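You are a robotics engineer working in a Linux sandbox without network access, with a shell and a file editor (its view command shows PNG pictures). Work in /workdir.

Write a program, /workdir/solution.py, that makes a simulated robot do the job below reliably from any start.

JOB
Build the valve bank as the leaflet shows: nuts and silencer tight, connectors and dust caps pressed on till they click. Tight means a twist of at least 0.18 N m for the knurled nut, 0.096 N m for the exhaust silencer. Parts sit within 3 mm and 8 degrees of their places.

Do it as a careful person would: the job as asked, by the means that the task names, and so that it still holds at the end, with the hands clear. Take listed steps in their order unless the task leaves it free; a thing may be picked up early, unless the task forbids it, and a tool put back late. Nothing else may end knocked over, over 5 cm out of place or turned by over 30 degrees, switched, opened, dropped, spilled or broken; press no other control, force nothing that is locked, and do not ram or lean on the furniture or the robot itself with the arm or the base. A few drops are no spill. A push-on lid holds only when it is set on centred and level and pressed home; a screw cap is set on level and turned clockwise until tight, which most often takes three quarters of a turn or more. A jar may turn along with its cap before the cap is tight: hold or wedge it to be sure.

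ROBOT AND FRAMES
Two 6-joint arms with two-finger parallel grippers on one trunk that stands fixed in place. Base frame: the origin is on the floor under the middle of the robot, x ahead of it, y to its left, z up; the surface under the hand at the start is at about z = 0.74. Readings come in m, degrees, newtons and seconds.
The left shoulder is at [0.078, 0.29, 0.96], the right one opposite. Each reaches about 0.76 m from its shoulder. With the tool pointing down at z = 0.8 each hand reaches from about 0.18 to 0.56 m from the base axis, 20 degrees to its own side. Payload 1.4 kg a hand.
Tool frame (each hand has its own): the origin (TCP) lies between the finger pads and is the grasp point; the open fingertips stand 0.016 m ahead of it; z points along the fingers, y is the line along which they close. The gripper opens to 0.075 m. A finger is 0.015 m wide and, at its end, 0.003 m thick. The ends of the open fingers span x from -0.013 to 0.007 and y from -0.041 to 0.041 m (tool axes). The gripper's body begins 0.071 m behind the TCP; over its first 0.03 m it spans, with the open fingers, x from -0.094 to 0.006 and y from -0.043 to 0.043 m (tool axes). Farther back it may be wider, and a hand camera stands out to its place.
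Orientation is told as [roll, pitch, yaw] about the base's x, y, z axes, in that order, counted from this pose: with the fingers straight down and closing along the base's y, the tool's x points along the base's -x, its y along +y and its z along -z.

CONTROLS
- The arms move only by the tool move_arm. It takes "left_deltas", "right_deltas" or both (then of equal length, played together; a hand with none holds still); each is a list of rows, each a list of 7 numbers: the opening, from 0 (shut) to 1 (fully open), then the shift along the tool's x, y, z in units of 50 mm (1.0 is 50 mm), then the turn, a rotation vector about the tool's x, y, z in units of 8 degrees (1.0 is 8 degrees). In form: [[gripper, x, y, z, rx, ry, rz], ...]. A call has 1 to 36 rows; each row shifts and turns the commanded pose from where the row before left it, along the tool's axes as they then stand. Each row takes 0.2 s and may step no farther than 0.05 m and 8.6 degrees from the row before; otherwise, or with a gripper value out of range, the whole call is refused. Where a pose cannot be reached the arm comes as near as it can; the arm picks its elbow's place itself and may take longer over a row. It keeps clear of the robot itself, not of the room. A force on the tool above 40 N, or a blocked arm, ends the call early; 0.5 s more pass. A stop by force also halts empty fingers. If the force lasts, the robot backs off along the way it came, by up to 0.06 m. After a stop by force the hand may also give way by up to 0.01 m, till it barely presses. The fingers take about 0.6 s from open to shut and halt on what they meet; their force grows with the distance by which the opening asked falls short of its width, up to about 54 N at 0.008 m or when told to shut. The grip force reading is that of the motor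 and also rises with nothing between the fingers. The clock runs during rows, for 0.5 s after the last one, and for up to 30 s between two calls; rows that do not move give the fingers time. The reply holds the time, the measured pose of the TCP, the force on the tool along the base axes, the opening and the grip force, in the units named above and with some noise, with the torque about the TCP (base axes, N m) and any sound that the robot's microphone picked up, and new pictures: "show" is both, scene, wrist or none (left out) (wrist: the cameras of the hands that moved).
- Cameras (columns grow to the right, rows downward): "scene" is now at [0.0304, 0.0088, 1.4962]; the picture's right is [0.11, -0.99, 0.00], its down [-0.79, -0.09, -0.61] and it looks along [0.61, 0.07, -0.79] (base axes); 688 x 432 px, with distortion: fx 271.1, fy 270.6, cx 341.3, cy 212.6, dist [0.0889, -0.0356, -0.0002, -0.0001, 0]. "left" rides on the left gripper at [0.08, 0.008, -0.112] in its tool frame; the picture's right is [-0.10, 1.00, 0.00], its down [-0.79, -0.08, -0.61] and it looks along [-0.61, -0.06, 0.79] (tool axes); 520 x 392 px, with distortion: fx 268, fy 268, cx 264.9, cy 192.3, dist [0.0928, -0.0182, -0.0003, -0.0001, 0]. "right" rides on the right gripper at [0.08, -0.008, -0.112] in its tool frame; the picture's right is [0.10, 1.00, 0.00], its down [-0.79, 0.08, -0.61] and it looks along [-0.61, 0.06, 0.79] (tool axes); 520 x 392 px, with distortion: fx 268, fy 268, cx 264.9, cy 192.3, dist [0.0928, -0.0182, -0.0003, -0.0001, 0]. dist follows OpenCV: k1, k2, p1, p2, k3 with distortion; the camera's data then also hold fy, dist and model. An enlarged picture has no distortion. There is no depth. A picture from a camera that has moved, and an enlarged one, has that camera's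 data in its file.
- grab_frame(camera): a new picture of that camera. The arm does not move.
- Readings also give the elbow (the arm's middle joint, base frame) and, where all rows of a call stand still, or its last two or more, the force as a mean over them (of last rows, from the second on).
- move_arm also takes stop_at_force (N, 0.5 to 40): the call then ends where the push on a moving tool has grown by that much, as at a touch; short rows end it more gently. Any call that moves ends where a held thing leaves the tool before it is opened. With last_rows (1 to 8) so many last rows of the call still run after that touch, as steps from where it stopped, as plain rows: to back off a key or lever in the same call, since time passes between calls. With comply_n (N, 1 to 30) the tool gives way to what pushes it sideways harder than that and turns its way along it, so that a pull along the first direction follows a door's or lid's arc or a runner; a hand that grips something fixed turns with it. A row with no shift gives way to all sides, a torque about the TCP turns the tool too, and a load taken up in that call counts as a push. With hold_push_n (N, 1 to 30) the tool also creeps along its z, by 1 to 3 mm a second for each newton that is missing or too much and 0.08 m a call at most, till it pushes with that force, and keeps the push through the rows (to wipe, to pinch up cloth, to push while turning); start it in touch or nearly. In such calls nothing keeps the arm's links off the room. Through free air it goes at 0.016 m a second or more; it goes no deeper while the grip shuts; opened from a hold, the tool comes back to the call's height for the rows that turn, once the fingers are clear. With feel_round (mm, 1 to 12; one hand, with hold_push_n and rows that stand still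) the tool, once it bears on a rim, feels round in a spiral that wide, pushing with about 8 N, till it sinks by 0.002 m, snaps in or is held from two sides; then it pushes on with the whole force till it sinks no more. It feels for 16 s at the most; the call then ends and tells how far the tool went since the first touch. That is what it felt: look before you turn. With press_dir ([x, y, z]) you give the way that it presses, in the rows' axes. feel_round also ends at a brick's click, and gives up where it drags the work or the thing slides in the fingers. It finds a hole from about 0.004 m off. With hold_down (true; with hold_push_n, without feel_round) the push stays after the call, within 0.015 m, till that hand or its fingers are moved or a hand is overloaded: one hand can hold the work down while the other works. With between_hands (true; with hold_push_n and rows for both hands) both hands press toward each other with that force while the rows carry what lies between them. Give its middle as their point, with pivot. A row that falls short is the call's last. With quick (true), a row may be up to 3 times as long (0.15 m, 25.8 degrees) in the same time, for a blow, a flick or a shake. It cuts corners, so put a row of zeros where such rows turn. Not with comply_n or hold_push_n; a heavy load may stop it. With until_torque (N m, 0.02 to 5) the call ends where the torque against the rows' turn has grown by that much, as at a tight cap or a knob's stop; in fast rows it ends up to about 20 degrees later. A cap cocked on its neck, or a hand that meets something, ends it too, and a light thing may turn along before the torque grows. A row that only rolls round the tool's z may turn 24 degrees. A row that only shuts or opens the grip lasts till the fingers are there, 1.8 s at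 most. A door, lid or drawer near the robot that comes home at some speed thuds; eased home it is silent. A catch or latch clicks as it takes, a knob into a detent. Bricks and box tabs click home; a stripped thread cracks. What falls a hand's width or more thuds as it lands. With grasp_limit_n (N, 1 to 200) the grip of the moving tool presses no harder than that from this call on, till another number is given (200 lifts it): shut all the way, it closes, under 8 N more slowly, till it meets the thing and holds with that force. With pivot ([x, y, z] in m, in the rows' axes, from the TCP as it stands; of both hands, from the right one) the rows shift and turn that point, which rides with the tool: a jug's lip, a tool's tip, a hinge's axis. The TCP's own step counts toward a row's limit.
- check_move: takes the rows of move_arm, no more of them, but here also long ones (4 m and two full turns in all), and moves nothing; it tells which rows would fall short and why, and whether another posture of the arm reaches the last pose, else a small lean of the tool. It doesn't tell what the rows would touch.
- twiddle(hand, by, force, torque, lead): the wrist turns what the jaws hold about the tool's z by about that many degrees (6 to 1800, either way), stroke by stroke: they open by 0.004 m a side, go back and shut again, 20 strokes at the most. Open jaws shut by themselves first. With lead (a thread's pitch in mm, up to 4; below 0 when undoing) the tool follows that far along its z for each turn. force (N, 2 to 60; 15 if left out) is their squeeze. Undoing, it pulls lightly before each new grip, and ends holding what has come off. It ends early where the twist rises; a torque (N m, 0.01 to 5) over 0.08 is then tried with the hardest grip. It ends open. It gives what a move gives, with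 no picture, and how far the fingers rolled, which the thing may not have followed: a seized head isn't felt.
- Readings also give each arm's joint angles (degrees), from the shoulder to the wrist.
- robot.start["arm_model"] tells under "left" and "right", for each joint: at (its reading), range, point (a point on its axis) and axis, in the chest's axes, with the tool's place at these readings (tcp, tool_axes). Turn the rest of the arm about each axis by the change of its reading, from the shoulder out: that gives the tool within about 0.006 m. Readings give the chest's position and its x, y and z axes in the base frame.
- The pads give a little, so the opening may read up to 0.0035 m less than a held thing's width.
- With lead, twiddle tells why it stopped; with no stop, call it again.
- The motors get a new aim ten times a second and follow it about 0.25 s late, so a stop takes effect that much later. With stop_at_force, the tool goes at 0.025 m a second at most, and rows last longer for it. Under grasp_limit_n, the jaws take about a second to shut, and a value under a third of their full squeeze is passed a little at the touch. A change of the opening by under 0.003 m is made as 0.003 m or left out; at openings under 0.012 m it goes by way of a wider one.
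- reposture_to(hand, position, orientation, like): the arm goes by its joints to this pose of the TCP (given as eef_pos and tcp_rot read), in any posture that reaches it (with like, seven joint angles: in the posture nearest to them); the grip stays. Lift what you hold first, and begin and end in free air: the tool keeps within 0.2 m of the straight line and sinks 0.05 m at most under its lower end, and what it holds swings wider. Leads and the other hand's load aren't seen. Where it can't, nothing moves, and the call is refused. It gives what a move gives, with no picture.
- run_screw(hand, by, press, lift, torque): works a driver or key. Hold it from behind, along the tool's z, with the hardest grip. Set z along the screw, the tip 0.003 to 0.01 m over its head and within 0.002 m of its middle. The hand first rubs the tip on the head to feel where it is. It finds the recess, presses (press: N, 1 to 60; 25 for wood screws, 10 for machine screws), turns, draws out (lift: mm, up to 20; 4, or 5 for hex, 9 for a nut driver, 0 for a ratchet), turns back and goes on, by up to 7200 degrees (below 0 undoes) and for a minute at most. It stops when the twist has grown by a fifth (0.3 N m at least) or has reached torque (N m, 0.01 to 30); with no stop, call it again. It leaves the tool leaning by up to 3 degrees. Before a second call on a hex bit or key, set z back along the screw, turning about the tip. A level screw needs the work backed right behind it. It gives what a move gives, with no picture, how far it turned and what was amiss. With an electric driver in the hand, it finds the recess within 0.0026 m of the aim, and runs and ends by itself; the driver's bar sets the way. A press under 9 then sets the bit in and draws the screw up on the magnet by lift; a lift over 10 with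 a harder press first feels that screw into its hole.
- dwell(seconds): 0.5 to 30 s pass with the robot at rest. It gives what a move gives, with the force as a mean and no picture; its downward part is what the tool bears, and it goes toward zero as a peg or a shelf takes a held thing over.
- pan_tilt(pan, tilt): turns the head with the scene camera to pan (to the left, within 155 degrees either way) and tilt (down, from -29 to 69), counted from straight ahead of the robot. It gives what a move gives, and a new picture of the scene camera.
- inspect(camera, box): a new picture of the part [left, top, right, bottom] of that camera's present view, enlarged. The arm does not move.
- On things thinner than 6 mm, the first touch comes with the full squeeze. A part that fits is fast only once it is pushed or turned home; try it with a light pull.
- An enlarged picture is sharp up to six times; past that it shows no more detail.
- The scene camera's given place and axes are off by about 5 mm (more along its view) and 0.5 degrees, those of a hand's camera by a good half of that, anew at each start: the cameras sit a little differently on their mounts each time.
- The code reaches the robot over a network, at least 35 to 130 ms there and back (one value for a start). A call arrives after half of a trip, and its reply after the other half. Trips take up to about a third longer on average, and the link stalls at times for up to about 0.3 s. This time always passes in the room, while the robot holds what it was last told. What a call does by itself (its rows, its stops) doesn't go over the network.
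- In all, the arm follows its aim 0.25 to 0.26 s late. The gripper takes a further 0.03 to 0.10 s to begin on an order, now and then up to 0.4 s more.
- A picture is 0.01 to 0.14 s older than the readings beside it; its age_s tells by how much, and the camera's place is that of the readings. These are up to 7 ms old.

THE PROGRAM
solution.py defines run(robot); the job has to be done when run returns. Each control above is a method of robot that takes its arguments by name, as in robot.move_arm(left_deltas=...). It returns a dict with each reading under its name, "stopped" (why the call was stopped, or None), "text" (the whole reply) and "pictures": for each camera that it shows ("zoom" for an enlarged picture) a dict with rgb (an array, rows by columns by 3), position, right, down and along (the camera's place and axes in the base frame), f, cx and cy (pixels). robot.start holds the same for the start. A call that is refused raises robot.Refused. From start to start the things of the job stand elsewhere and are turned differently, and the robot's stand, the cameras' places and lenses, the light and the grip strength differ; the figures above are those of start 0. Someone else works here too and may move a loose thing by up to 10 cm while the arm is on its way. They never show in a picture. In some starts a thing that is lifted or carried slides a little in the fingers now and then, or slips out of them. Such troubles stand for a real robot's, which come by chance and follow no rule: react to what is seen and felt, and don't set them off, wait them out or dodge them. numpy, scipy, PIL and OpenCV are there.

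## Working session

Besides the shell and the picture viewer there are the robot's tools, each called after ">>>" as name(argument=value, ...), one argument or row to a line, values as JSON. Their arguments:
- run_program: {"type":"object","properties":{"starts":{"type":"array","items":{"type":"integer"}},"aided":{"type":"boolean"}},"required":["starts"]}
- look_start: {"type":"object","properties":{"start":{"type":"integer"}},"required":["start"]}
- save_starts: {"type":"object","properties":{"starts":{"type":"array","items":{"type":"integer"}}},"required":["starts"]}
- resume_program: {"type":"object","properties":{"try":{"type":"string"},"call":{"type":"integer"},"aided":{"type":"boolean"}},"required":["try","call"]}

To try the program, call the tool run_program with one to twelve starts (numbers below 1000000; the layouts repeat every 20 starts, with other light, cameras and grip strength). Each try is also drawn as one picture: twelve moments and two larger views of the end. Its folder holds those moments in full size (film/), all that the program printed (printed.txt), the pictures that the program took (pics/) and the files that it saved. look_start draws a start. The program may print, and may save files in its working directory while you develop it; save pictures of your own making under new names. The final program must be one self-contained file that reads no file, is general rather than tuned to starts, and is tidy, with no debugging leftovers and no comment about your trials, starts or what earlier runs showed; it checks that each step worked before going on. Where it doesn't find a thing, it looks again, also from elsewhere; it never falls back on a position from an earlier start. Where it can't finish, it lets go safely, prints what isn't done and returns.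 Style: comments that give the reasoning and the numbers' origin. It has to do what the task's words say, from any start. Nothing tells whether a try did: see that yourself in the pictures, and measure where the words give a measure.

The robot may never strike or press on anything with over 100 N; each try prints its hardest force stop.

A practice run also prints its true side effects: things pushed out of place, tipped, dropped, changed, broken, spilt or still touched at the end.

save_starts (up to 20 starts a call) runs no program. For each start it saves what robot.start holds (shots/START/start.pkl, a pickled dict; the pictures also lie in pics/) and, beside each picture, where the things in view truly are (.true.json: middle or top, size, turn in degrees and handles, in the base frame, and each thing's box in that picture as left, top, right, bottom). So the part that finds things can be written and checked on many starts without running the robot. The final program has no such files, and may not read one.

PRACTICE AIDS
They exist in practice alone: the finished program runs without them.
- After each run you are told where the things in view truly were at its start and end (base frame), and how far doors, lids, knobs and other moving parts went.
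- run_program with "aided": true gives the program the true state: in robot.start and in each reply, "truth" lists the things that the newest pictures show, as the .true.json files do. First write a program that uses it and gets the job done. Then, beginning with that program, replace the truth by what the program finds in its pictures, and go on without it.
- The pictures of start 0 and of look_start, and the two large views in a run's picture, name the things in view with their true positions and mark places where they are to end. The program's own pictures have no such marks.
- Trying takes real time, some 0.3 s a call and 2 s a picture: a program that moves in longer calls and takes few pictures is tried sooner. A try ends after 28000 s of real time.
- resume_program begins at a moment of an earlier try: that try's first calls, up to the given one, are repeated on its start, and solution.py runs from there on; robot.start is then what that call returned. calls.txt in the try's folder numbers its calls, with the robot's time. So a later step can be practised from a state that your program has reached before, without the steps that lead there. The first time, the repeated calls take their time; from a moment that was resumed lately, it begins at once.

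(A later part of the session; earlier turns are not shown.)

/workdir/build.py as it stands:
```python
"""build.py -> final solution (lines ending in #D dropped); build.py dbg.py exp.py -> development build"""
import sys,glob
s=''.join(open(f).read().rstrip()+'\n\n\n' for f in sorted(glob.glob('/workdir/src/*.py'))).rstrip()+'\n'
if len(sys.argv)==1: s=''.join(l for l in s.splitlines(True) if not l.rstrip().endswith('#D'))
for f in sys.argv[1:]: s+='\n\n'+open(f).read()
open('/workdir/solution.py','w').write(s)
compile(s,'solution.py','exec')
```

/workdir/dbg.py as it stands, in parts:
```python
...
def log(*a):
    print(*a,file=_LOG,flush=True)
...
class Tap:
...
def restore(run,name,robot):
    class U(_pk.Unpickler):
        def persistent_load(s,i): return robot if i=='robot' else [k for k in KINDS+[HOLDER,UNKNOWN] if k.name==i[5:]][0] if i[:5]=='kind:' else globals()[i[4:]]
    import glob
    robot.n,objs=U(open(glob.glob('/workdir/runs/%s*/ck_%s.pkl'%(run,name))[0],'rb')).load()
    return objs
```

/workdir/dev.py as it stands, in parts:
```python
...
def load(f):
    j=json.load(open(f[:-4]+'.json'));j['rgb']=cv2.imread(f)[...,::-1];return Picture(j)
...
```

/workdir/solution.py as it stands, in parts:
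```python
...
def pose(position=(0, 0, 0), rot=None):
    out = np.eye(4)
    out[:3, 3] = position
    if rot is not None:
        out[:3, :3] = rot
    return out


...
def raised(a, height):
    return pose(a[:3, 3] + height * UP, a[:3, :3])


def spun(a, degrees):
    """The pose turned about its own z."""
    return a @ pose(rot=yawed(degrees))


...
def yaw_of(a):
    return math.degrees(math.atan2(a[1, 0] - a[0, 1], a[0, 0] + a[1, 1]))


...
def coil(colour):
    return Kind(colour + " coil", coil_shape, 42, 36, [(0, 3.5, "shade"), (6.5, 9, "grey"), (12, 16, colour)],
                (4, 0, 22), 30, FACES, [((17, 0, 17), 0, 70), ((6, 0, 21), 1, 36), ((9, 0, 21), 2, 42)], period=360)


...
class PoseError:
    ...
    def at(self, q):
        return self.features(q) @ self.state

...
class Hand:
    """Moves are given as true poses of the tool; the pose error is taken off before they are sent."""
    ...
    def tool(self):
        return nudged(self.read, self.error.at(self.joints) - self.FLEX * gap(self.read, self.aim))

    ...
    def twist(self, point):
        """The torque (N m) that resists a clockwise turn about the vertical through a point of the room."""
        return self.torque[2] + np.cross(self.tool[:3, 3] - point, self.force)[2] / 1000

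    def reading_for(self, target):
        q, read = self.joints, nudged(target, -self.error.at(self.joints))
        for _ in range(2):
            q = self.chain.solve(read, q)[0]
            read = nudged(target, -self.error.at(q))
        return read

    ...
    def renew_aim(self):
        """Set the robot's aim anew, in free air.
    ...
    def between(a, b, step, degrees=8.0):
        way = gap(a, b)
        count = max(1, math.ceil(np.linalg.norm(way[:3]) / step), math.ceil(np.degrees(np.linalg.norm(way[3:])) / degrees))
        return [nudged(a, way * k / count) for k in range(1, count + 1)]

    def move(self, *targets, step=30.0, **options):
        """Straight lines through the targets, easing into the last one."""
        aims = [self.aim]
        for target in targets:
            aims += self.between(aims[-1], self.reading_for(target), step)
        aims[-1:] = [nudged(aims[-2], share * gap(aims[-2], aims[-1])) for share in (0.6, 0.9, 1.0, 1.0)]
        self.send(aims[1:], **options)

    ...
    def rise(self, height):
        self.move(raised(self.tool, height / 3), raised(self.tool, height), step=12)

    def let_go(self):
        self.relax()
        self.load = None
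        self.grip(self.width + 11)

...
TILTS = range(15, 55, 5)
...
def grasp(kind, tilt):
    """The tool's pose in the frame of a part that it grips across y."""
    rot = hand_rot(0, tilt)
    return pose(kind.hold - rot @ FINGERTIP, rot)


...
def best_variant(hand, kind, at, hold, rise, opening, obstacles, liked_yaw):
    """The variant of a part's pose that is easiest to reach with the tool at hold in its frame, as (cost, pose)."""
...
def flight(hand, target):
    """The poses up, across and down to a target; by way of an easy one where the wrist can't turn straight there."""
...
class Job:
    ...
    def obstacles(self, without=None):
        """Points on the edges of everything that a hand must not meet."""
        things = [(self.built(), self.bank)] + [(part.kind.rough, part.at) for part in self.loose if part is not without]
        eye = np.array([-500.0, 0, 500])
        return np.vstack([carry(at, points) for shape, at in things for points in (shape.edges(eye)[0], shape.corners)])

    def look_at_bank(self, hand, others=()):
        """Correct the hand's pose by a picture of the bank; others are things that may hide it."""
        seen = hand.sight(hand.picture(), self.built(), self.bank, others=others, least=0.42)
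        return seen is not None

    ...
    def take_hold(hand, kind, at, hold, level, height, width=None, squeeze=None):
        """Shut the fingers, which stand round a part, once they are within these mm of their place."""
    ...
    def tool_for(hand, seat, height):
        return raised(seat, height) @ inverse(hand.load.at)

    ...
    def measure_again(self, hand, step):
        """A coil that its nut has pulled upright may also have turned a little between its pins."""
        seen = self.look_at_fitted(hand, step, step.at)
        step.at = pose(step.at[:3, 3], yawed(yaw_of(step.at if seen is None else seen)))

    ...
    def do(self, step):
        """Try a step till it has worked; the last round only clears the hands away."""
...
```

```bash
cd /workdir; cat > exp15.py <<'E'
def truth(hand,y):
    r=hand.robot.grab_frame(camera=hand.side)
    T=r['truth'];T=T['things'] if isinstance(T,dict) else T
    return ' '.join('%s %.0f'%(t['name'].split()[-1],t['yaw']) for t in T if abs(t['centre'][1]-y)<.012 and .49<t['centre'][0]<.52)
def run(robot):
    robot=Tap(robot);job=restore('031_start141','left_nut',robot)
    for h in job.hands: h.chain.limits[2,0]=math.radians(15)
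    nut=job.steps[13];coil=nut.on.on;hand=job.hands[1];kind=coil.kind
    log('start',truth(hand,.062))
    ob=job.obstacles();opts=[]
    for tilt in TILTS:
        hold=grasp(kind,tilt);opts.append((best_variant(hand,kind,coil.at,hold,50,kind.width+14,ob,0)[0]+.15*tilt,tilt))
    log(opts);hold=grasp(kind,min(opts)[1]);at=coil.at;hand.opening=kind.width+14
    hand.move(*flight(hand,raised(at@hold,45)),step=30);hand.renew_aim();job.look_at_bank(hand)
    hand.move(at@hold,step=12);job.take_hold(hand,kind,at,hold,1,1.2,squeeze=45)
    log('gripped',truth(hand,.062),hand.width)
    axis=pose(at[:3,3]);y0=yaw_of(at)
    for d in range(1,9):
        a=hand.reading_for(job.tool_for(hand,spun(axis,y0+d),0));hand.send(hand.between(hand.aim,a,10)+[a])
        log(d,'hand %.1f twist %.2f'%(yaw_of(hand.tool@hand.load.at)-yaw_of(job.bank),hand.twist(axis[:3,3])),hand.force,hand.width,truth(hand,.062))
        if yaw_of(hand.tool@hand.load.at)-yaw_of(job.bank)>1.5: break
    hand.let_go();hand.rise(45);job.look_at_bank(hand);job.measure_again(hand,coil);log('after',truth(hand,.062))
    send=Hand.send;Y=[.062]
    stroke=Job.stroke
    def st(self,hand,step,axis,yaw,end,height,idle,firm):
        def s2(h,*a,**k):
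            send(h,*a,**k)
            if height<1.3: log('          T',truth(h,Y[0]))
        Hand.send=s2
        try: return stroke(self,hand,step,axis,yaw,end,height,idle,firm)
        finally: Hand.send=send
    Job.stroke=st
    nut.fast=False;nut.snug=True;nut.at=None;job.do(nut);log('retightened',truth(hand,.062))
    for k,y in ((14,-.01),(15,-.082)):
        Y[0]=y;log('====',k);job.do(job.steps[k])
E
python3 build.py dbg.py exp15.py
```

```text
(no output)
```

>>> resume_program(
  try="031_start141",
  call=1055,
  aided=true,
)

```text
start 141: the program ran to its end; ended at 2171 s after 500 calls; force stops 0; side effects: none; picture: runs/033_start141/film.png
truly, at the start (base frame, m): steel spacer middle [0.419, 0.405, 0.752], turned -107.0 degrees; seal ring middle [0.476, 0.387, 0.752], turned -107.0 degrees; solenoid coil middle [0.564, 0.359, 0.77], turned -107.0 degrees; steel spacer middle [0.397, 0.336, 0.752], turned -107.0 degrees; seal ring middle [0.455, 0.318, 0.752], turned -107.0 degrees; solenoid coil middle [0.542, 0.291, 0.77], turned -107.0 degrees; steel spacer middle [0.376, 0.267, 0.752], turned -107.0 degrees; seal ring middle [0.433, 0.25, 0.752], turned -107.0 degrees; solenoid coil middle [0.521, 0.222, 0.77], turned -107.0 degrees; knurled nut middle [0.504, -0.317, 0.754], turned -80.0 degrees; valve connector middle [0.569, -0.305, 0.763], turned -80.0 degrees; dust cap middle [0.445, -0.328, 0.755], turned -80.0 degrees; knurled nut middle [0.517, -0.388, 0.754], turned -80.0 degrees; valve connector middle [0.582, -0.376, 0.763], turned -80.0 degrees; dust cap middle [0.458, -0.399, 0.755], turned -80.0 degrees; knurled nut middle [0.53, -0.459, 0.754], turned -80.0 degrees
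truly, at the end (base frame, m): steel spacer middle [0.495, -0.082, 0.782], turned -114.0 degrees; seal ring middle [0.495, -0.082, 0.833], turned -124.0 degrees; solenoid coil middle [0.512, 0.062, 0.809], turned -90.0 degrees; steel spacer middle [0.495, -0.01, 0.782], turned -171.0 degrees; seal ring middle [0.495, -0.01, 0.833], turned -116.0 degrees; solenoid coil middle [0.512, -0.01, 0.809], turned -89.0 degrees; steel spacer middle [0.495, 0.062, 0.782], turned -158.0 degrees; seal ring middle [0.495, 0.062, 0.833], turned -102.0 degrees; solenoid coil middle [0.512, -0.082, 0.809], turned -90.0 degrees; knurled nut middle [0.495, 0.062, 0.843], turned -45.0 degrees; valve connector middle [0.569, -0.305, 0.763], turned -80.0 degrees; dust cap middle [0.458, 0.062, 0.79], turned -78.0 degrees; knurled nut middle [0.495, -0.01, 0.843], turned -31.0 degrees; dust cap middle [0.458, -0.01, 0.79], turned -69.0 degrees; knurled nut middle [0.495, -0.082, 0.843], turned -19.0 degrees; dust cap middle [0.458, -0.082, 0.79], turned -60.0 degrees
```

```bash
cd /workdir; python3 build.py; md5sum solution.py; sed -n '1,/==== 14/p' runs/033_start141/log.txt | cut -c1-170
```

```text
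7d27db61e37690d4051a56071866b93d  solution.py
start coil -93 spacer -160 ring -105 nut -47
[(inf, 15), (inf, 20), (inf, 25), (np.float64(5.547922336647405), 30), (5.3810789480620445, 35), (6.1310789480620445, 40), (6.8810789480620445, 45), (7.6310789480620445, 
  renew [ 0.08  0.49 -4.4  -0.08  0.24 -0.2 ] [-1.02  1.99 -4.   -0.08  0.24 -0.  ]
  bank p2 True 0.63 1629 [-1.25  1.69 -0.3   0.04 -0.04  0.12]
  settle [ 0.31 -0.27 -0.39]
gripped coil -93 spacer -160 ring -105 nut -47 35.6
1 hand -2.7 twist -0.27 [4.3 6.2 1.4] 35.6 coil -93 spacer -160 ring -105 nut -47
2 hand -2.6 twist -0.24 [2.3 3.8 0.5] 35.6 coil -93 spacer -159 ring -104 nut -47
3 hand -2.2 twist -0.32 [2.2 3.5 0.1] 35.6 coil -92 spacer -159 ring -104 nut -47
4 hand -1.9 twist -0.39 [2.4 4.3 0.3] 35.6 coil -92 spacer -159 ring -104 nut -46
5 hand -1.5 twist -0.52 [0.9 1.9 0.8] 35.6 coil -92 spacer -159 ring -103 nut -46
6 hand -0.9 twist -0.60 [1.1 3.9 0.1] 35.6 coil -91 spacer -158 ring -103 nut -46
7 hand -0.2 twist -0.66 [0.5 3.3 0. ] 35.6 coil -90 spacer -158 ring -102 nut -45
8 hand 0.6 twist -0.77 [-0.2  1.8  1.7] 35.6 coil -90 spacer -158 ring -102 nut -45
  bank p12 True 0.61 1754 [-0.11 -0.38  0.47  0.03 -0.09  0.03]
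  fitted p13 left coil 0.7 430 [ 0.02 -0.24 -0.36] slide -0.3 lean 0.8 yaw -3.1
after coil -90 spacer -158 ring -102 nut -44
  bank p15 True 0.52 1277 [-0.05  0.18  0.16  0.   -0.01 -0.07]
  fitted p16 left nut 0.84 459 [ 0.12 -0.19  0.05] slide -0.1 lean 0.1 yaw 30.0
  settle [ 0.61 -0.55 -0.12]
  stroke 40 100 -20
  renew [ 0.29 -0.03 -1.15  0.07  0.03  0.16] [ 0.09 -0.03 -1.55 -0.03  0.06  0.16]
  bank p17 True 0.54 1134 [-0.16 -0.42  0.15 -0.23 -0.09 -0.17]
  fitted p18 left nut 0.82 428 [ 0.34 -0.1   0.04] slide 0.2 lean 0.3 yaw 29.9
  settle [-0.33 -0.83 -0.87]
          T coil -90 spacer -158 ring -102 nut -44
     65 [ 0.25  0.19 -0.17] raw 0.14 twist 0.06 [3.2 0.3 3.8] w 24.4 True
          T coil -90 spacer -158 ring -102 nut -44
     60 [ 0.76  1.02 -1.05] raw 0.19 twist 0.11 [-0.4 -1.9  4.8] w 24.2 True
          T coil -90 spacer -158 ring -102 nut -45
     58 [ 1.24  1.27 -0.63] raw 0.28 twist 0.20 [2.5 1.7 3.2] w 24.4 True
          T coil -90 spacer -158 ring -102 nut -45
     55 [ 1.06  1.11 -0.23] raw 0.52 twist 0.44 [8.4 5.4 1.3] w 24.4 True
  bank p23 True 0.56 1176 [-0.   -0.74  0.44 -0.09  0.14 -0.22]
  fitted p24 left nut 0.83 431 [ 0.52 -0.3  -0.01] slide 0.7 lean 0.1 yaw 56.7
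  fitted p25 left coil 0.77 698 [ 0.14 -0.08 -0.17] slide -0.0 lean 0.5 yaw -2.4
retightened coil -90 spacer -158 ring -102 nut -45
==== 14
```

```bash
cd /workdir; sed -n '/==== 14/,$p' runs/033_start141/log.txt | grep -E -A1 "^          T|====" | grep -v "^--" | sed -e 's/ \[[^]]*\] raw [^ ]*//; s/ \[[^]]*\] w/ w/; s/  */ /g' | paste - - | cut -c1-130 | head -90
```

```text
==== 14	choose 8.2 right [ 515. -384.] tilt 20 yaw -10
 T spacer -170 ring -113 coil -88 nut 21	 85 twist -0.04 w 25.0 False
 T spacer -170 ring -113 coil -88 nut 6	 70 twist -0.01 w 25.0 False
 T spacer -170 ring -113 coil -88 nut -9	 55 twist 0.02 w 25.0 False
 T spacer -170 ring -113 coil -88 nut -24	 40 twist -0.00 w 25.0 False
 T spacer -170 ring -113 coil -88 nut -39	 25 twist 0.03 w 25.0 False
 T spacer -170 ring -113 coil -88 nut -54	 10 twist -0.00 w 25.0 False
 T spacer -170 ring -113 coil -88 nut -69	 -5 twist 0.02 w 25.0 False
 T spacer -170 ring -113 coil -88 nut -84	 -20 twist 0.01 w 25.0 False
 T spacer -170 ring -113 coil -88 nut -100	 -35 twist 0.02 w 25.0 False
 T spacer -170 ring -113 coil -88 nut -105	 -40 twist -0.02 w 25.0 False
 T spacer -170 ring -113 coil -88 nut -119	 85 twist -0.00 w 25.0 False
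 T spacer -170 ring -113 coil -88 nut -133	 70 twist 0.05 w 25.0 False
 T spacer -170 ring -113 coil -88 nut -148	 55 twist -0.01 w 24.8 False
 T spacer -170 ring -113 coil -88 nut -163	 40 twist -0.03 w 24.8 False
 T spacer -170 ring -113 coil -88 nut -178	 25 twist -0.03 w 24.8 False
 T spacer -170 ring -113 coil -88 nut 168	 10 twist 0.02 w 24.8 False
 T spacer -170 ring -113 coil -88 nut 153	 -5 twist -0.02 w 24.8 False
 T spacer -170 ring -113 coil -88 nut 138	 -20 twist -0.01 w 24.8 False
 T spacer -170 ring -113 coil -88 nut 123	 -35 twist 0.07 w 24.8 False
 T spacer -170 ring -113 coil -88 nut 118	 -40 twist -0.01 w 24.8 False
 T spacer -170 ring -113 coil -88 nut 103	 85 twist 0.01 w 24.6 False
 T spacer -170 ring -113 coil -88 nut 89	 70 twist -0.05 w 24.6 False
 T spacer -170 ring -113 coil -88 nut 73	 55 twist -0.02 w 24.6 False
 T spacer -170 ring -113 coil -88 nut 58	 40 twist -0.11 w 24.6 False
 T spacer -170 ring -113 coil -88 nut 43	 25 twist 0.03 w 24.6 False
 T spacer -170 ring -113 coil -88 nut 28	 10 twist -0.02 w 24.6 False
 T spacer -170 ring -113 coil -88 nut 13	 -5 twist -0.02 w 24.6 False
 T spacer -170 ring -114 coil -88 nut -2	 -20 twist 0.02 w 24.6 False
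 T spacer -170 ring -114 coil -88 nut -17	 -35 twist 0.02 w 24.6 False
 T spacer -170 ring -114 coil -88 nut -22	 -40 twist 0.02 w 24.6 False
 T spacer -170 ring -114 coil -88 nut -22	 85 twist 0.02 w 24.4 False
 T spacer -170 ring -114 coil -88 nut -27	 70 twist 0.17 w 24.6 False
 T spacer -171 ring -114 coil -88 nut -29	 65 twist 0.12 w 24.6 True
 T spacer -171 ring -115 coil -88 nut -29	 62 twist 0.26 w 24.8 True
 T spacer -171 ring -115 coil -89 nut -30	 60 twist 0.23 w 24.8 True
 T spacer -171 ring -115 coil -89 nut -30	 58 twist 0.20 w 24.8 True
 T spacer -171 ring -115 coil -89 nut -30	 55 twist 0.18 w 24.8 True
 T spacer -171 ring -115 coil -89 nut -30	 52 twist 0.11 w 24.6 True
 T spacer -171 ring -115 coil -89 nut -30	 50 twist 0.05 w 24.4 True
 T spacer -171 ring -115 coil -89 nut -30	 45 twist 0.11 w 24.4 True
 T spacer -171 ring -116 coil -89 nut -30	 42 twist 0.26 w 24.2 True
 T spacer -171 ring -116 coil -89 nut -31	 40 twist 0.39 w 24.4 True
==== 15	choose 7.6 right [ 528. -454.] tilt 15 yaw -20
 T spacer -113 ring -123 coil -89 nut -142	 -70 twist 0.04 w 24.6 False
 T spacer -113 ring -123 coil -89 nut -157	 55 twist 0.03 w 25.2 False
 T spacer -113 ring -123 coil -89 nut -172	 40 twist 0.03 w 25.2 False
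 T spacer -113 ring -123 coil -89 nut 174	 25 twist -0.03 w 25.2 False
 T spacer -113 ring -123 coil -89 nut 158	 10 twist 0.00 w 25.2 False
 T spacer -113 ring -123 coil -89 nut 143	 -5 twist 0.01 w 25.2 False
 T spacer -113 ring -123 coil -89 nut 128	 -20 twist -0.01 w 25.2 False
 T spacer -113 ring -123 coil -89 nut 113	 -35 twist -0.01 w 25.2 False
 T spacer -113 ring -123 coil -89 nut 98	 -50 twist 0.04 w 25.2 False
 T spacer -113 ring -123 coil -89 nut 83	 -65 twist 0.03 w 25.2 False
 T spacer -113 ring -123 coil -89 nut 78	 -70 twist 0.00 w 25.2 False
 T spacer -113 ring -123 coil -89 nut 64	 55 twist 0.01 w 24.6 False
 T spacer -113 ring -123 coil -89 nut 50	 40 twist 0.03 w 24.6 False
 T spacer -113 ring -123 coil -89 nut 35	 25 twist 0.00 w 24.6 False
 T spacer -113 ring -123 coil -89 nut 21	 10 twist 0.01 w 24.6 False
 T spacer -113 ring -123 coil -89 nut 7	 -5 twist -0.01 w 24.6 False
 T spacer -113 ring -123 coil -89 nut -8	 -20 twist 0.08 w 24.6 False
 T spacer -113 ring -123 coil -89 nut -15	 -35 twist 0.20 w 24.6 False
 T spacer -113 ring -123 coil -89 nut -15	 35 twist 0.11 w 24.6 True
 T spacer -113 ring -123 coil -89 nut -15	 32 twist 0.10 w 24.4 True
 T spacer -113 ring -123 coil -89 nut -15	 30 twist 0.20 w 24.4 True
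 T spacer -114 ring -124 coil -89 nut -16	 28 twist 0.30 w 24.2 True
 T spacer -114 ring -124 coil -89 nut -18	 25 twist 0.31 w 24.2 True
 T spacer -114 ring -124 coil -90 nut -19	 22 twist 0.38 w 24.4 True
```

```bash
cd /workdir && md5sum solution.py tmp/final_c8b.py && wc -l src/* solution.py && ls runs | tail -20
```

```text
7d27db61e37690d4051a56071866b93d  solution.py
7d27db61e37690d4051a56071866b93d  tmp/final_c8b.py
    22 src/00_head.py
    84 src/10_geom.py
   131 src/20_shape.py
   103 src/30_models.py
   218 src/40_fit.py
   278 src/45_find.py
   343 src/50_hand.py
   173 src/55_plan.py
   670 src/60_job.py
  1995 solution.py
  4017 total
031_start140
031_start141
031_start142
031_start143
031_start144
031_start145
031_start146
032_start147
032_start148
032_start149
032_start150
032_start151
032_start152
032_start153
032_start154
032_start155
032_start156
032_start157
032_start158
033_start141
```

```bash
cd /workdir && cat src/60_job*
```

```text
# ---------------------------------------------------------------- the job

class Step:
    """One part to be fitted. Heights are those of the part over its seat."""

    def __init__(self, name, kind, seat, gates, inside, let_go=0.0, torque=None, click=False, on=None):
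        self.name, self.kind = name, kind
        self.seat = seat                # in the frame of the bank, or of the base's part
        self.base = None
        self.gates = gates              # where it meets an edge on its way down, the highest first
        self.inside = inside            # below this it has passed them all
        self.let_go = let_go
        self.torque, self.click = torque, click
        self.liked_yaw = 30 if torque else 0    # of the hand at the seat: a screw needs room to turn clockwise
        self.on = on                    # the step that has to be done first
        self.hand = None                # the hand that has taken its part
        self.ways = []                  # the (hand, tilt) of each try
        self.engaged = False            # the part is past its gates
        self.snug = False               # its thread has begun to resist
        self.twist = 0.0                # the torque that it took last
        self.fast = not (torque or click)       # tight, clicked or in need of neither
        self.at = None                  # its pose in the room, once it is fitted


def leaflet():
    """The steps in the leaflet's order, each row from the left."""
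    def row(name, kinds, x, z, gates, inside, below=(None,) * 3, **more):
        return [Step(f"{side} {name}", kind, pose((x, y, z)), gates, inside, on=on, **more)
                for side, y, kind, on in zip(("left", "middle", "right"), STATIONS, kinds, below)]

    shoulder = 58.7         # where the tube widens under its thread
    # The torques are those asked for, 0.096 and 0.18 N m, and 0.16 for the reading's friction.
    silencer = Step("silencer", SILENCER, pose((*EXHAUST, 0)), [8], 6.0, torque=0.26)
    caps = row("dust cap", [CAP] * 3, NIPPLE_X, 5, [NIPPLE_TOP - 5], 4.5, click=True)
    # The spacer slides the last 12 mm by itself: lower down, the coil's guide pins are in the fingers' way.
    spacers = row("spacer", [SPACER] * 3, 0, 0, [TUBE_TOP, shoulder], 14, let_go=12)
    coils = row("coil", COILS, 0, 9, [TUBE_TOP - 9, shoulder - 9], 2.0, spacers)
    rings = row("seal ring", [RING] * 3, 0, 51, [TUBE_TOP - 51, shoulder - 51], 2.0, coils)
    nuts = row("nut", [NUT] * 3, 0, 59, [TUBE_TOP - 59], 9.0, rings, torque=0.34)
    connectors = row("connector", [CONNECTOR] * 3, 0, 0, [6.5], 3.5, nuts, click=True)
    # A coil has 4 degrees of play either way between its pins, which is 3 mm at its connector.
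    # Its nut drags it clockwise as it tightens, so it is set on a third of the play the other way.
    for connector, base in zip(connectors, coils):
        base.seat = spun(base.seat, 1.5)
        connector.base, connector.seat = base, pose((PLUG_X, 0, PLUG_Z))
    return [silencer, *caps, *spacers, *coils, *rings, *nuts, *connectors]


class Job:
    TRIES = 8

    def __init__(self, robot):
        self.robot = robot
        self.hands = [Hand(robot, side) for side in ("left", "right")]
        self.steps = leaflet()
        self.head = self.bank = None
        self.loose = []                 # the parts on the bench
        self.surveyed = False           # whether that list can be trusted
        self.acquainted = set()
        self.taken = []                 # the parts as they stood when they were picked up
        self.tried = []                 # the tool's axes in regrasps that have failed
        self.head_poses = itertools.cycle(Head.POSES)

    # ---- knowing the room

    def survey(self):
        self.park(*self.hands)
        if self.bank is None:
            self.head = Head(self.robot, *next(self.head_poses))
            self.bank = self.head.find_bank()
            if self.bank is None:
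                raise Mishap("the manifold is not in sight")
        wanted = [kind for kind in KINDS if any(step.kind is kind and step.at is None for step in self.steps)]
        before, self.loose = self.loose, self.head.survey(wanted + [HOLDER], self.built(), self.bank)
        for part in self.loose if self.acquainted else ():
            part.strayed = not any(np.linalg.norm((old.at - part.at)[:2, 3]) < 5 and not old.strayed for old in before)
        self.surveyed = True
        log("survey p%d" % self.robot.pics, self.bank[:3, 3], len(self.loose), *["%s %s %.0f;" % (p.kind.name, p.at[:2, 3].round(), yaw_of(p.at)) for p in self.loose if p.strayed or not before])  #D

    @staticmethod
    def park(*hands):
        for hand in hands:
            if not hand.parked:
                hand.move(*flight(hand, hand.home), step=45)

    def built(self, without=None):
        """The bank with what has been fitted to it."""
        shape = bank_shape(1.5)
        for done in self.steps:
            if done.at is not None and done is not without:
                shape.add(done.kind.rough, inverse(self.bank) @ done.at)
        return shape

    def obstacles(self, without=None):
        """Points on the edges of everything that a hand must not meet."""
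        things = [(self.built(), self.bank)] + [(part.kind.rough, part.at) for part in self.loose if part is not without]
        eye = np.array([-500.0, 0, 500])
        return np.vstack([carry(at, points) for shape, at in things for points in (shape.edges(eye)[0], shape.corners)])

    def look_at_bank(self, hand, others=()):
        """Correct the hand's pose by a picture of the bank; others are things that may hide it."""
        before = hand.tool  #D
        seen = hand.sight(hand.picture(), self.built(), self.bank, others=others, least=0.42)
        log("  bank p%d" % self.robot.pics, seen is not None, round(hand.last_fit.share, 2), hand.last_fit.count, g6(gap(before, hand.tool)))  #D
        return seen is not None

    def acquaint(self, hand):
        """Before a hand first works, learn how its camera sits and how far its readings are off."""
        side = np.sign(hand.chain.points[0, 1])
        # Place, yaw and tilt: unlike postures over the bench, in which the joints' errors can be told apart.
        views = [((430, 130 * side, 930), -25 * side, 10), ((470, 0, 900), -35 * side, 30),
                 ((470, 60 * side, 890), 15 * side, 15)]
        hand.opening = FULL_OPENING
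        sightings = 0
        for number, (place, yaw, tilt) in enumerate(views):
            hand.move(pose(place, hand_rot(yaw, tilt)), step=45)
            if number == 0:
                hand.calibrate()
                log("calibrate", hand.side, g6(gap(inverse(hand.nominal_mount), inverse(hand.mount))))  #D
            sightings += self.look_at_bank(hand)
        if sightings < 2:
            raise Mishap(f"the {hand.side} hand's camera doesn't find the manifold")
        own = [part for part in self.loose if part.at[1, 3] * side > 0 and not part.strayed]
        if own:
            board = pose((*np.mean([part.at[:2, 3] for part in own], axis=0), MAT_Z))
            shape = Shape()
            for part in own:
                shape.add(part.kind.rough, inverse(board) @ part.at)
            for yaw, tilt in ((-15 * side, 10), (20 * side, 30)):
                hand.move(pose(board[:3, 3] + (-25, 0, 150), hand_rot(yaw, tilt)), step=45)
                before = hand.tool  #D
                hand.sight(hand.picture(), shape, board, np.linalg.inv(spread((6, 6, 0.7), (0.2, 0.2, 0.7))), least=0.42)
                log("  board p%d" % self.robot.pics, round(hand.last_fit.share, 2), hand.last_fit.count, g6(gap(before, hand.tool)))  #D
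        self.acquainted.add(hand.side)

    def call_up(self, hand):
        """Clear the way for a hand that is to work."""
        self.park(*[other for other in self.hands if other is not hand])
        if hand.side not in self.acquainted:
            self.acquaint(hand)

    # ---- choosing

    def seat_of(self, step):
        return (step.base.at if step.base else self.bank) @ step.seat

    def best_seat(self, hand, step, hold, obstacles):
        """The turn of the seat that is easiest to reach with this hold, as (cost, pose)."""
        above = raised(self.seat_of(step), step.let_go)
        cost, to = best_variant(hand, step.kind, above, hold, CLEAR_Z + 12 - above[2, 3], step.kind.width + 10,
                                obstacles, step.liked_yaw)
        return cost, raised(to, -step.let_go)

    def choose(self, step, parts):
        """The easiest way to do a step, as (hand, part, tilt, the turn of the part's pose to grip it by), or None."""
        kind, best = step.kind, (math.inf,)
        for part in parts:
            obstacles = self.obstacles(without=part)
            for hand in self.hands:
                if part.at[1, 3] * np.sign(hand.chain.points[0, 1]) < -130:
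                    continue
                for tilt in TILTS:
                    # Steep views are better, near parts go first, and what has failed gives way to something new.
                    cost = 0.15 * tilt + 0.01 * part.at[0, 3] + 3 * step.ways.count((hand, tilt))
                    hold = grasp(kind, tilt)
                    if cost < best[0]:
                        more, at = best_variant(hand, kind, part.at, hold, kind.height + 15, kind.width + 16,
                                                obstacles, heading(hand, part.at))
                        cost += more
                    if cost < best[0]:
                        cost += self.best_seat(hand, step, hold, obstacles)[0]
                        best = min(best, (cost, hand, part, tilt, at), key=lambda entry: entry[0])
        if best[0] == math.inf:
            return None
        log("choose %.1f" % best[0], best[1].side, best[2].at[:2, 3].round(), "tilt", best[3], "yaw %.0f" % yaw_of(best[4]))  #D
        return best[1:]

    # ---- taking a part

    def look_at_part(self, hand, part, at, error, span):
        """The pose of a part that is within about error mm of at. Unless it has strayed, it stands level on its board."""
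        kind, (drop, lean) = part.kind, (error, 3.0) if part.strayed else (0.5, 0.2)
        doubt = np.linalg.inv(spread((error, error, drop), (lean, lean, error if kind.period else 0.01), at[:3, :3]))
        picture = hand.picture(carry(at, kind.middle), span)
        near = [(other.kind.rough, other.at) for other in self.loose if other is not part and other.kind is not UNKNOWN]
        seen = hand.sight(picture, kind.shape, at, doubt, near if part.strayed else (), least=0.55)
        log("  part p%d" % self.robot.pics, round(hand.last_fit.share, 2), hand.last_fit.count, seen is not None and g6(gap(at, seen)))  #D
        if seen is None:
            raise Mishap(f"the {kind.name} is not where it was")
        return seen

    def pick_up(self, hand, part, at, hold, width, opening):
        """Take a part with the tool at hold in the frame at. It may have been moved, so the hand looks as it comes down."""
        kind = part.kind
        hand.opening = opening
        over = carry(at, kind.rough.points)[:, 2].max() + 12 - carry(at @ hold, FINGERTIP)[2]
        hand.move(*flight(hand, raised(at @ hold, over)), step=40)
        hand.renew_aim()
        at = self.look_at_part(hand, part, at, 6, kind.width + 80)
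        hand.move(raised(at @ hold, over), raised(at @ hold, 4), step=15)
        at = self.look_at_part(hand, part, at, 1.5, kind.width + 45)
        hand.move(at @ hold)
        self.take_hold(hand, kind, at, hold, 1.0, 0.9, width=width)
        self.loose.remove(part)
        self.taken.append(part)
        hand.rise(25)
        self.look_at_load(hand)

    def fetch(self, step):
        """Pick up a part for this step: one that stands in its place, as long as there is any."""
        if not self.surveyed:
            self.survey()
        kind = step.kind
        hand, part, tilt, at = (self.choose(step, [part for part in self.loose if part.kind is kind and not part.strayed])
                                or self.retrieve(step))
        self.call_up(hand)
        step.ways.append((hand, tilt))
        self.pick_up(hand, part, at, grasp(kind, tilt), kind.width, kind.width + 16)
        step.hand = hand

    @staticmethod
    def take_hold(hand, kind, at, hold, level, height, width=None, squeeze=None):
        """Shut the fingers, which stand round a part, once they are within these mm of their place."""
        hand.settle(at @ hold, level, height)
        log("  settle", carry(at @ hold, FINGERTIP) - carry(hand.tool, FINGERTIP))  #D
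        if np.linalg.norm(carry(at @ hold, FINGERTIP) - carry(hand.tool, FINGERTIP)) > 6:
            raise Mishap(f"the fingers don't get down beside the {kind.name}")
        held = Part(kind, inverse(hand.tool) @ at)
        held.width = width or kind.width
        hand.grip(0, grasp_limit_n=squeeze or kind.squeeze)
        hand.load = held
        if not hand.holds():
            raise Mishap(f"the fingers have missed the {kind.name}")

    def look_at_load(self, hand):
        """Measure how the part lies in the fingers: it may have slid."""
        kind = hand.load.kind
        if not hand.holds():
            raise Mishap(f"the {kind.name} has left the fingers")
        guess = hand.mount @ hand.load.at
        picture = hand.picture(carry(hand.camera @ guess, kind.middle), kind.width + 45)
        doubt = np.linalg.inv(spread(2, (4, 4, 4 if kind.period else 0.01), guess[:3, :3]))
        fit = search_shape(picture, kind.shape, guess, doubt, hand.blockers(load=False))
        if fit.share < 0.75:
            log("  LEANING?", round(fit.share, 2))  #D
            leaning = search_leaning(picture, kind.shape, guess, hand.blockers(load=False), not kind.period)
            fit = max(fit, leaning, key=Fit.merit)
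        log("  load p%d" % self.robot.pics, round(fit.share, 2), fit.count, g6(gap(hand.camera @ guess, hand.camera @ fit.at)), "w %.1f" % hand.width)  #D
        if fit.merit() < 0.6:
            raise Mishap(f"the {kind.name} lies askew in the fingers")
        hand.load.at = inverse(hand.mount) @ fit.at

    # ---- parts that have strayed

    def set_down(self, hand):
        """Set the load on the free bench, as near to standing as can be, and return it as a strayed part."""
        load = hand.load
        cost, tool = best_set_down(hand, load, self.obstacles())
        if cost == math.inf:
            raise Mishap(f"there is no room to set the {load.kind.name} down")
        log("  set down %.1f lean %.0f" % (cost, lean_of(tool @ load.at)), tool[:3, 3], tool[:3, 2])  #D
        hand.move(*flight(hand, raised(tool, 30)), step=30)
        self.look_at_bank(hand)
        hand.move(raised(tool, 6), step=10)
        hand.settle(raised(tool, 2), 2.0, 1.0, 4)
        hand.settle(raised(tool, -1), 2.0, 0.5, 3)
        log("  touch", gap(tool, hand.tool)[:3], hand.force)  #D
        part = Part(load.kind, hand.tool @ load.at, strayed=True)
        hand.let_go()
< truncated lines 270-397 >
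... < step.gates[0] - 3
            trim[:2] = np.clip(trim[:2] - (0.2 if guided else 0.65) * np.array(aside), -10, 10)
            stalls = stalls + 1 if height < z - 4.4 and last - z < 0.3 else 0
            push = min(push + 0.7, 2.1) if stalls else max(push - 0.7, 0.0)
            waits += 1
            if guided or waits > 4 or math.hypot(*aside) < 0.9 + 0.5 * max(0.0, z - step.gates[0] - 3):
                free = min([z - gate for gate in step.gates if gate < z + 2] + [z - step.let_go + 3])
                stride = float(np.clip(free - 4, 1.5, 12))
                height, waits = max(height - stride, z - 3.5 - stride), min(waits, 3)
            last = z
            aim = nudged(hand.reading_for(self.tool_for(hand, seat, height)), np.r_[trim, 0, 0, 0])
            aim = hand.leaning(aim, foot, push)
            hand.send(hand.between(hand.aim, aim, 5) + [aim])
            if stalls in (3, 5):
                hand.wiggle(stalls + 1)
            elif stalls > 6:
                break
        return False

    def press(self, hand, step):
        """Push straight down, harder and harder, till it clicks. Push fits take up to about 25 N."""
        hand.grip(0, grasp_limit_n=step.kind.squeeze * 1.7)
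        try:
            for force in range(4, 34, 3):
                if hand.clicked:
                    break
                aim = hand.leaning(hand.read, hand.load.at[:3, 3], force)
                hand.send(hand.between(hand.aim, aim, 8, 3) + [aim] * 2)
                log("    press", force, self.offset(hand, self.seat_of(step)), hand.force, hand.clicked, "w %.1f" % hand.width)  #D
        finally:
            step.fast |= hand.clicked

    # ---- checking

    def look_at_fitted(self, hand, step, at, heights=(0,)):
        """The pose of the step's part, looked for near these heights over at; None if it isn't on the seat's axis."""
        kind, reach = step.kind, max(heights)
        picture = hand.picture(carry(raised(at, reach / 2), kind.middle), kind.width + 50 + reach)
        back = inverse(hand.camera)
        doubt = np.linalg.inv(spread((1, 1, 2.5), (2, 2, 8 if kind.period else 0.01), back[:3, :3]))
        blockers = hand.blockers() + [(self.built(without=step), back @ self.bank, -0.3)]
        yaws = (0, 20, 40) if reach and kind is SILENCER else (0,)
        fits = [search_shape(picture, kind.shape, back @ spun(raised(at, height), yaw), doubt, blockers)
                for height in heights for yaw in yaws]
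        if reach and max(map(Fit.merit, fits)) < 0.7:       # it may hang cocked on an edge
            leaning = [search_leaning(picture, kind.shape, back @ raised(at, gate), blockers, not kind.period)
                       for gate in step.gates]
            fits += [fit for fit in leaning if fit.share > 0.68]    # so free a fit has to be a good one
        fit = max(fits, key=Fit.merit)
        # Only its size tells its distance, so it is slid along the line of sight onto the axis.
        seen = hand.camera @ fit.at
        sight = unit(carry(seen, kind.middle) - hand.camera[:3, 3])
        slide = (at - seen)[:2, 3] @ sight[:2] / (sight[:2] @ sight[:2])
        seen[:3, 3] += slide * sight * (lean_of(seen) < 5)
        rel = inverse(self.seat_of(step)) @ seen  #D
        log("  fitted p%d" % self.robot.pics, step.name, round(fit.share, 2), fit.count, rel[:3, 3], "slide %.1f lean %.1f yaw %.1f" % (slide, lean_of(seen), yaw_of(rel)))  #D
        on_axis = abs(slide) < 8 and np.linalg.norm((at - seen)[:2, 3]) < 3 + 0.3 * lean_of(seen)
        sunk = (seen - self.seat_of(step))[2, 3] < -3.5     # then it is the part under the seat that was matched
        return seen if fit.merit() > 0.55 and on_axis and not sunk else None

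    def measure_again(self, hand, step):
        """A coil that its nut has pulled upright may also have turned a little between its pins."""
        seen = self.look_at_fitted(hand, step, step.at)
        step.at = pose(step.at[:3, 3], yawed(yaw_of(step.at if seen is None else seen)))

    def accept(self, step, seen):
        """Mark the step done if its part is fast, and seen well within the 3 mm and 8 degrees allowed."""
        seat = self.seat_of(step)
        if seen is None or not step.fast or seen[2, 3] - seat[2, 3] > 2 or lean_of(seen) > 5:
            return False
        if step.kind.period == 360 and abs(wrapped(yaw_of(seen) - yaw_of(seat))) > 6:
            return False
        # Till its nut is tight, a coil leans back by a degree or two.
        step.at = pose(seat[:3, 3], seen[:3, :3] if step.kind in COILS else yawed(yaw_of(seen)))
        return True

    # ---- screwing

    def screw(self, hand, step):
        """Turn the held part clockwise, stroke by stroke, till it takes the step's torque."""
        kind, axis, obstacles = step.kind, pose(self.seat_of(step)[:3, 3]), self.obstacles()
        opening = kind.width + 14
        tilt, first, last = best_stroke(hand, kind, axis, opening, obstacles)
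        log("  stroke", tilt, first, last)  #D
        hold = raised(grasp(kind, tilt), kind.height / 10 if kind is NUT else 0.5)
        height = self.offset(hand, axis)[2]
        yaw = end = yaw_of(hand.tool @ hand.load.at)        # the first stroke is made as the part is held
        while end - 10 > last and strain(hand, self.tool_for(hand, spun(axis, end - 10), height), opening, obstacles) == 0:
            end -= 10
        idle, firm, in_vain = [], False, 0.0
        for stroke in range(45):
            end = self.stroke(hand, step, axis, yaw, yaw if step.snug and not firm else end, height, idle, firm)
            if step.fast:
                return
            height = max(height - kind.pitch * (yaw - end) / 360, 0.0)
            in_vain += (yaw - end) * (height < 0.8)
            if in_vain > 900 and not step.snug:         # 2.5 mm of thread
                self.take_off(hand, step)
            hand.let_go()
            hand.opening = opening
            firm = step.snug
            yaw = first - 30 * firm         # the last degrees are given from mid-stroke, where the wrist is surest
            # A part that was set on from another side is passed high enough to clear the bank's clamps.
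            lift = 0 if stroke or last - 5 < end < first + 15 else 13
            way_back = [spun(raised(axis, height), a) @ hold for a in np.linspace(end, yaw, 2 + int(abs(yaw - end) / 8))]
            hand.move(*[raised(tool, lift) for tool in way_back[0 if lift else 1:-1]], way_back[-1])
            if stroke % 4 == 0 or height < 2.5 or firm:
                hand.renew_aim()
                at = spun(raised(axis, height), end)
                self.look_at_bank(hand, [(kind.rough, at)])
                seen = self.look_at_fitted(hand, step, at)
                if seen is None:
                    raise Mishap(f"the {kind.name} is not seen on its thread")
                height, end = seen[2, 3] - axis[2, 3], yaw_of(seen)
            least = max(yaw - 45, last + 15)        # the fingers go onto flats, with some way left to turn
            shift = least + (end - least) % kind.period - yaw if kind.period else 0
            yaw += shift
            at, end = spun(raised(axis, height), yaw), last
            if abs(shift) > 3:
                hand.move(at @ hold)
            self.take_hold(hand, kind, at, hold, *((1.0, 1.0) if firm else (1.5, 1.8)), squeeze=50 if firm else None)
        raise Mishap(f"the {kind.name} doesn't get tight")

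    def take_off(self, hand, step):
        """Lift off a part that sits low but turns freely. A nut may have landed on its back, which looks like its top."""
        hand.rise(25)
        self.look_at_load(hand)
        step.engaged = False
        if step.kind is NUT:
            step.hand = None
            part = self.set_down(hand)
            part.at = NUT.overturned(part.at)
            self.stand_up(hand, step, part)
        raise Mishap(f"the {step.kind.name} didn't take the thread")

    def stroke(self, hand, step, axis, yaw, end, height, idle, firm):
        """Turn the held part from yaw toward end, and return the yaw that is reached.

        The torque grows by 0.04 N m a degree once the part is home. The light grip of the long turns
        slips at about the torque that is wanted, and wanders off the part as it does. So such a stroke
        ends where the part is snug, and the rest is given with a new, firm grip, in small steps.
        """
        start, twist = yaw, 0.0
        while yaw > end + 1 and not step.fast and step.snug == firm:
            near = height < 1.2 + (step.kind is SILENCER)       # the last turn; the silencer's height is 1 mm less sure
            way = min(yaw - end, 2.5 if firm and twist > 0.1 else 5 if firm else 15 if near else 180)
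            z = self.offset(hand, axis)[2]
            yaws = np.linspace(yaw, yaw - way, 1 + math.ceil(way / 7.8))[1:]
            aims = [hand.reading_for(self.tool_for(hand, spun(axis, a), z)) for a in yaws]
            aims = [hand.leaning(aim, hand.load.at[:3, 3], 2.0, twist if twist > 0.1 else 0) for aim in aims]
            hand.send(hand.between(hand.aim, aims[0], 10) + aims[1:] + aims[-1:])
            yaw -= way
            # The joints' own friction shows in the torque; it is what the free turns took.
            if height > 2.5 and not firm:
                idle.append(hand.twist(axis[:3, 3]))
            twist = hand.twist(axis[:3, 3]) - (np.median(idle) if idle else 0.08)
            log("     %.0f" % yaw, self.offset(hand, axis), "raw %.2f twist %.2f" % (hand.twist(axis[:3, 3]), twist), hand.force, "w %.1f" % hand.width, firm)  #D
            step.snug = twist > 0.13 or firm and start - yaw < 50
            step.fast, step.twist = firm and twist > step.torque, twist
        return yaw

    # ---- one step

    def look_at_seat(self, hand, step):
        """After a mishap: the pose of the part if it is on its tube, nipple or thread, at whatever height."""
        kind, obstacles = step.kind, self.obstacles()
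        holds = [grasp(kind, tilt) for tilt in TILTS]
        views = sorted(((*self.best_seat(hand, step, hold, obstacles), hold) for hold in holds), key=lambda entry: entry[0])
        hand.opening = kind.width + 16
        for cost, seat, hold in views[:3 if step.engaged else 1]:       # one that was on is not given up at a glance
            if cost == math.inf:
                break
            hand.move(*flight(hand, raised(seat @ hold, step.gates[0] + kind.height + 10)), step=30)
            self.look_at_bank(hand)
            seen = self.look_at_fitted(hand, step, seat, np.arange(0, step.gates[0] + 3, 5))
            if seen is not None:
                return seen
        return None

    def take_up(self, hand, step, seen):
        """Grip a part again that is on its seat's axis but not yet as it should be."""
        kind, obstacles = step.kind, self.obstacles()
        holds = [grasp(kind, tilt) for tilt in TILTS]
        rise, opening = kind.height + 10, kind.width + 14
        options = [(*best_variant(hand, kind, seen, hold, rise, opening, obstacles, step.liked_yaw), hold) for hold in holds]
        cost, at, hold = min(options, key=lambda entry: entry[0])
        if cost == math.inf:
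            raise Mishap(f"the {kind.name} can't be gripped where it sits")
        hand.opening = opening
        hand.move(raised(at @ hold, rise), at @ hold, step=12)
        self.take_hold(hand, kind, at, hold, 1.2, 1.2)
        hand.clicked = False
        step.fast = not (step.torque or step.click)
        step.engaged = not step.fast and lean_of(seen) < 5 and (seen - self.seat_of(step))[2, 3] < step.inside
        if not step.engaged:
            hand.rise(20)

    def fit(self, step):
        """One try at a step, from wherever an earlier try has left its part."""
        hand = step.hand
        if hand and not hand.load:
            seen = self.look_at_seat(hand, step)
            if self.accept(step, seen):
                return
            if seen is not None:
                self.take_up(hand, step, seen)
        if not (hand and hand.load):
            step.hand, step.engaged = None, False
            self.fetch(step)
        hand = step.hand
        if not step.engaged:
            self.set_on(hand, step)
        checkpoint(step.name.replace(" ", "_") + "_in", self.robot, self)  #D
        if step.torque:
            self.screw(hand, step)
        elif step.click:
            self.press(hand, step)
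        seat = pose(self.seat_of(step)[:3, 3], yawed(yaw_of(hand.tool @ hand.load.at)))
        hand.let_go()
        hand.rise(22)
        self.look_at_bank(hand, [(step.kind.rough, seat)])
        if not self.accept(step, self.look_at_fitted(hand, step, seat)):
            raise Mishap(f"the {step.kind.name} " + ("is not seen in its place" if step.fast else "hasn't clicked"))
        if step.kind is NUT:
            self.measure_again(hand, step.on.on)

    def get_clear(self, step, keep):
        """After a mishap: raise the hands. A part that is still in the air is kept or set down."""
        for hand in self.hands:
            if hand.parked:
                continue
            hand.relax()
            hand.grip(hand.opening)
            if hand.opening == 0 and (step.engaged or not hand.holds()):
                hand.let_go()
            if carry(hand.tool, FINGERTIP)[2] < CLEAR_Z + 20:
                hand.move(eased(hand, raised(hand.tool, 30), 2), step=8)
            hand.move(aloft(hand, hand.tool), step=15)
            hand.renew_aim()
            if hand.load and not (keep and hand is step.hand):
                step.hand = None
                self.set_down(hand)
        step.snug |= step.engaged
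        self.surveyed &= any(hand.load for hand in self.hands)

    def do(self, step):
        """Try a step till it has worked; the last round only clears the hands away."""
        for attempt in range(self.TRIES + 1):
            try:
                if attempt:
                    self.get_clear(step, keep=attempt % 2 == 1 and attempt < self.TRIES)
                if attempt < self.TRIES:
                    self.fit(step)
                return
            except (Mishap, self.robot.Refused) as mishap:
                print(f"{step.name}: {mishap}")
                log("MISHAP [%d]" % self.robot.n, step.name, mishap)  #D
                checkpoint("mishap%d" % self.robot.n, self.robot, self)  #D


def run(robot):
    job = Job(robot)
    for step in job.steps:
        if step.on is None or step.on.at is not None:
            job.do(step)
    for hand in job.hands:
        try:
            job.park(hand)
        except (Mishap, robot.Refused) as mishap:
            print(f"The {hand.side} hand is not back at its side: {mishap}")
    tight = [f"{step.name} {step.twist:.2f}" for step in job.steps if step.torque and step.fast]
    print("Tightened (N m): " + ", ".join(tight))
    undone = [step.name for step in job.steps if step.at is None]
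    print("Not done: " + ", ".join(undone) if undone else "The valve bank is built.")
```

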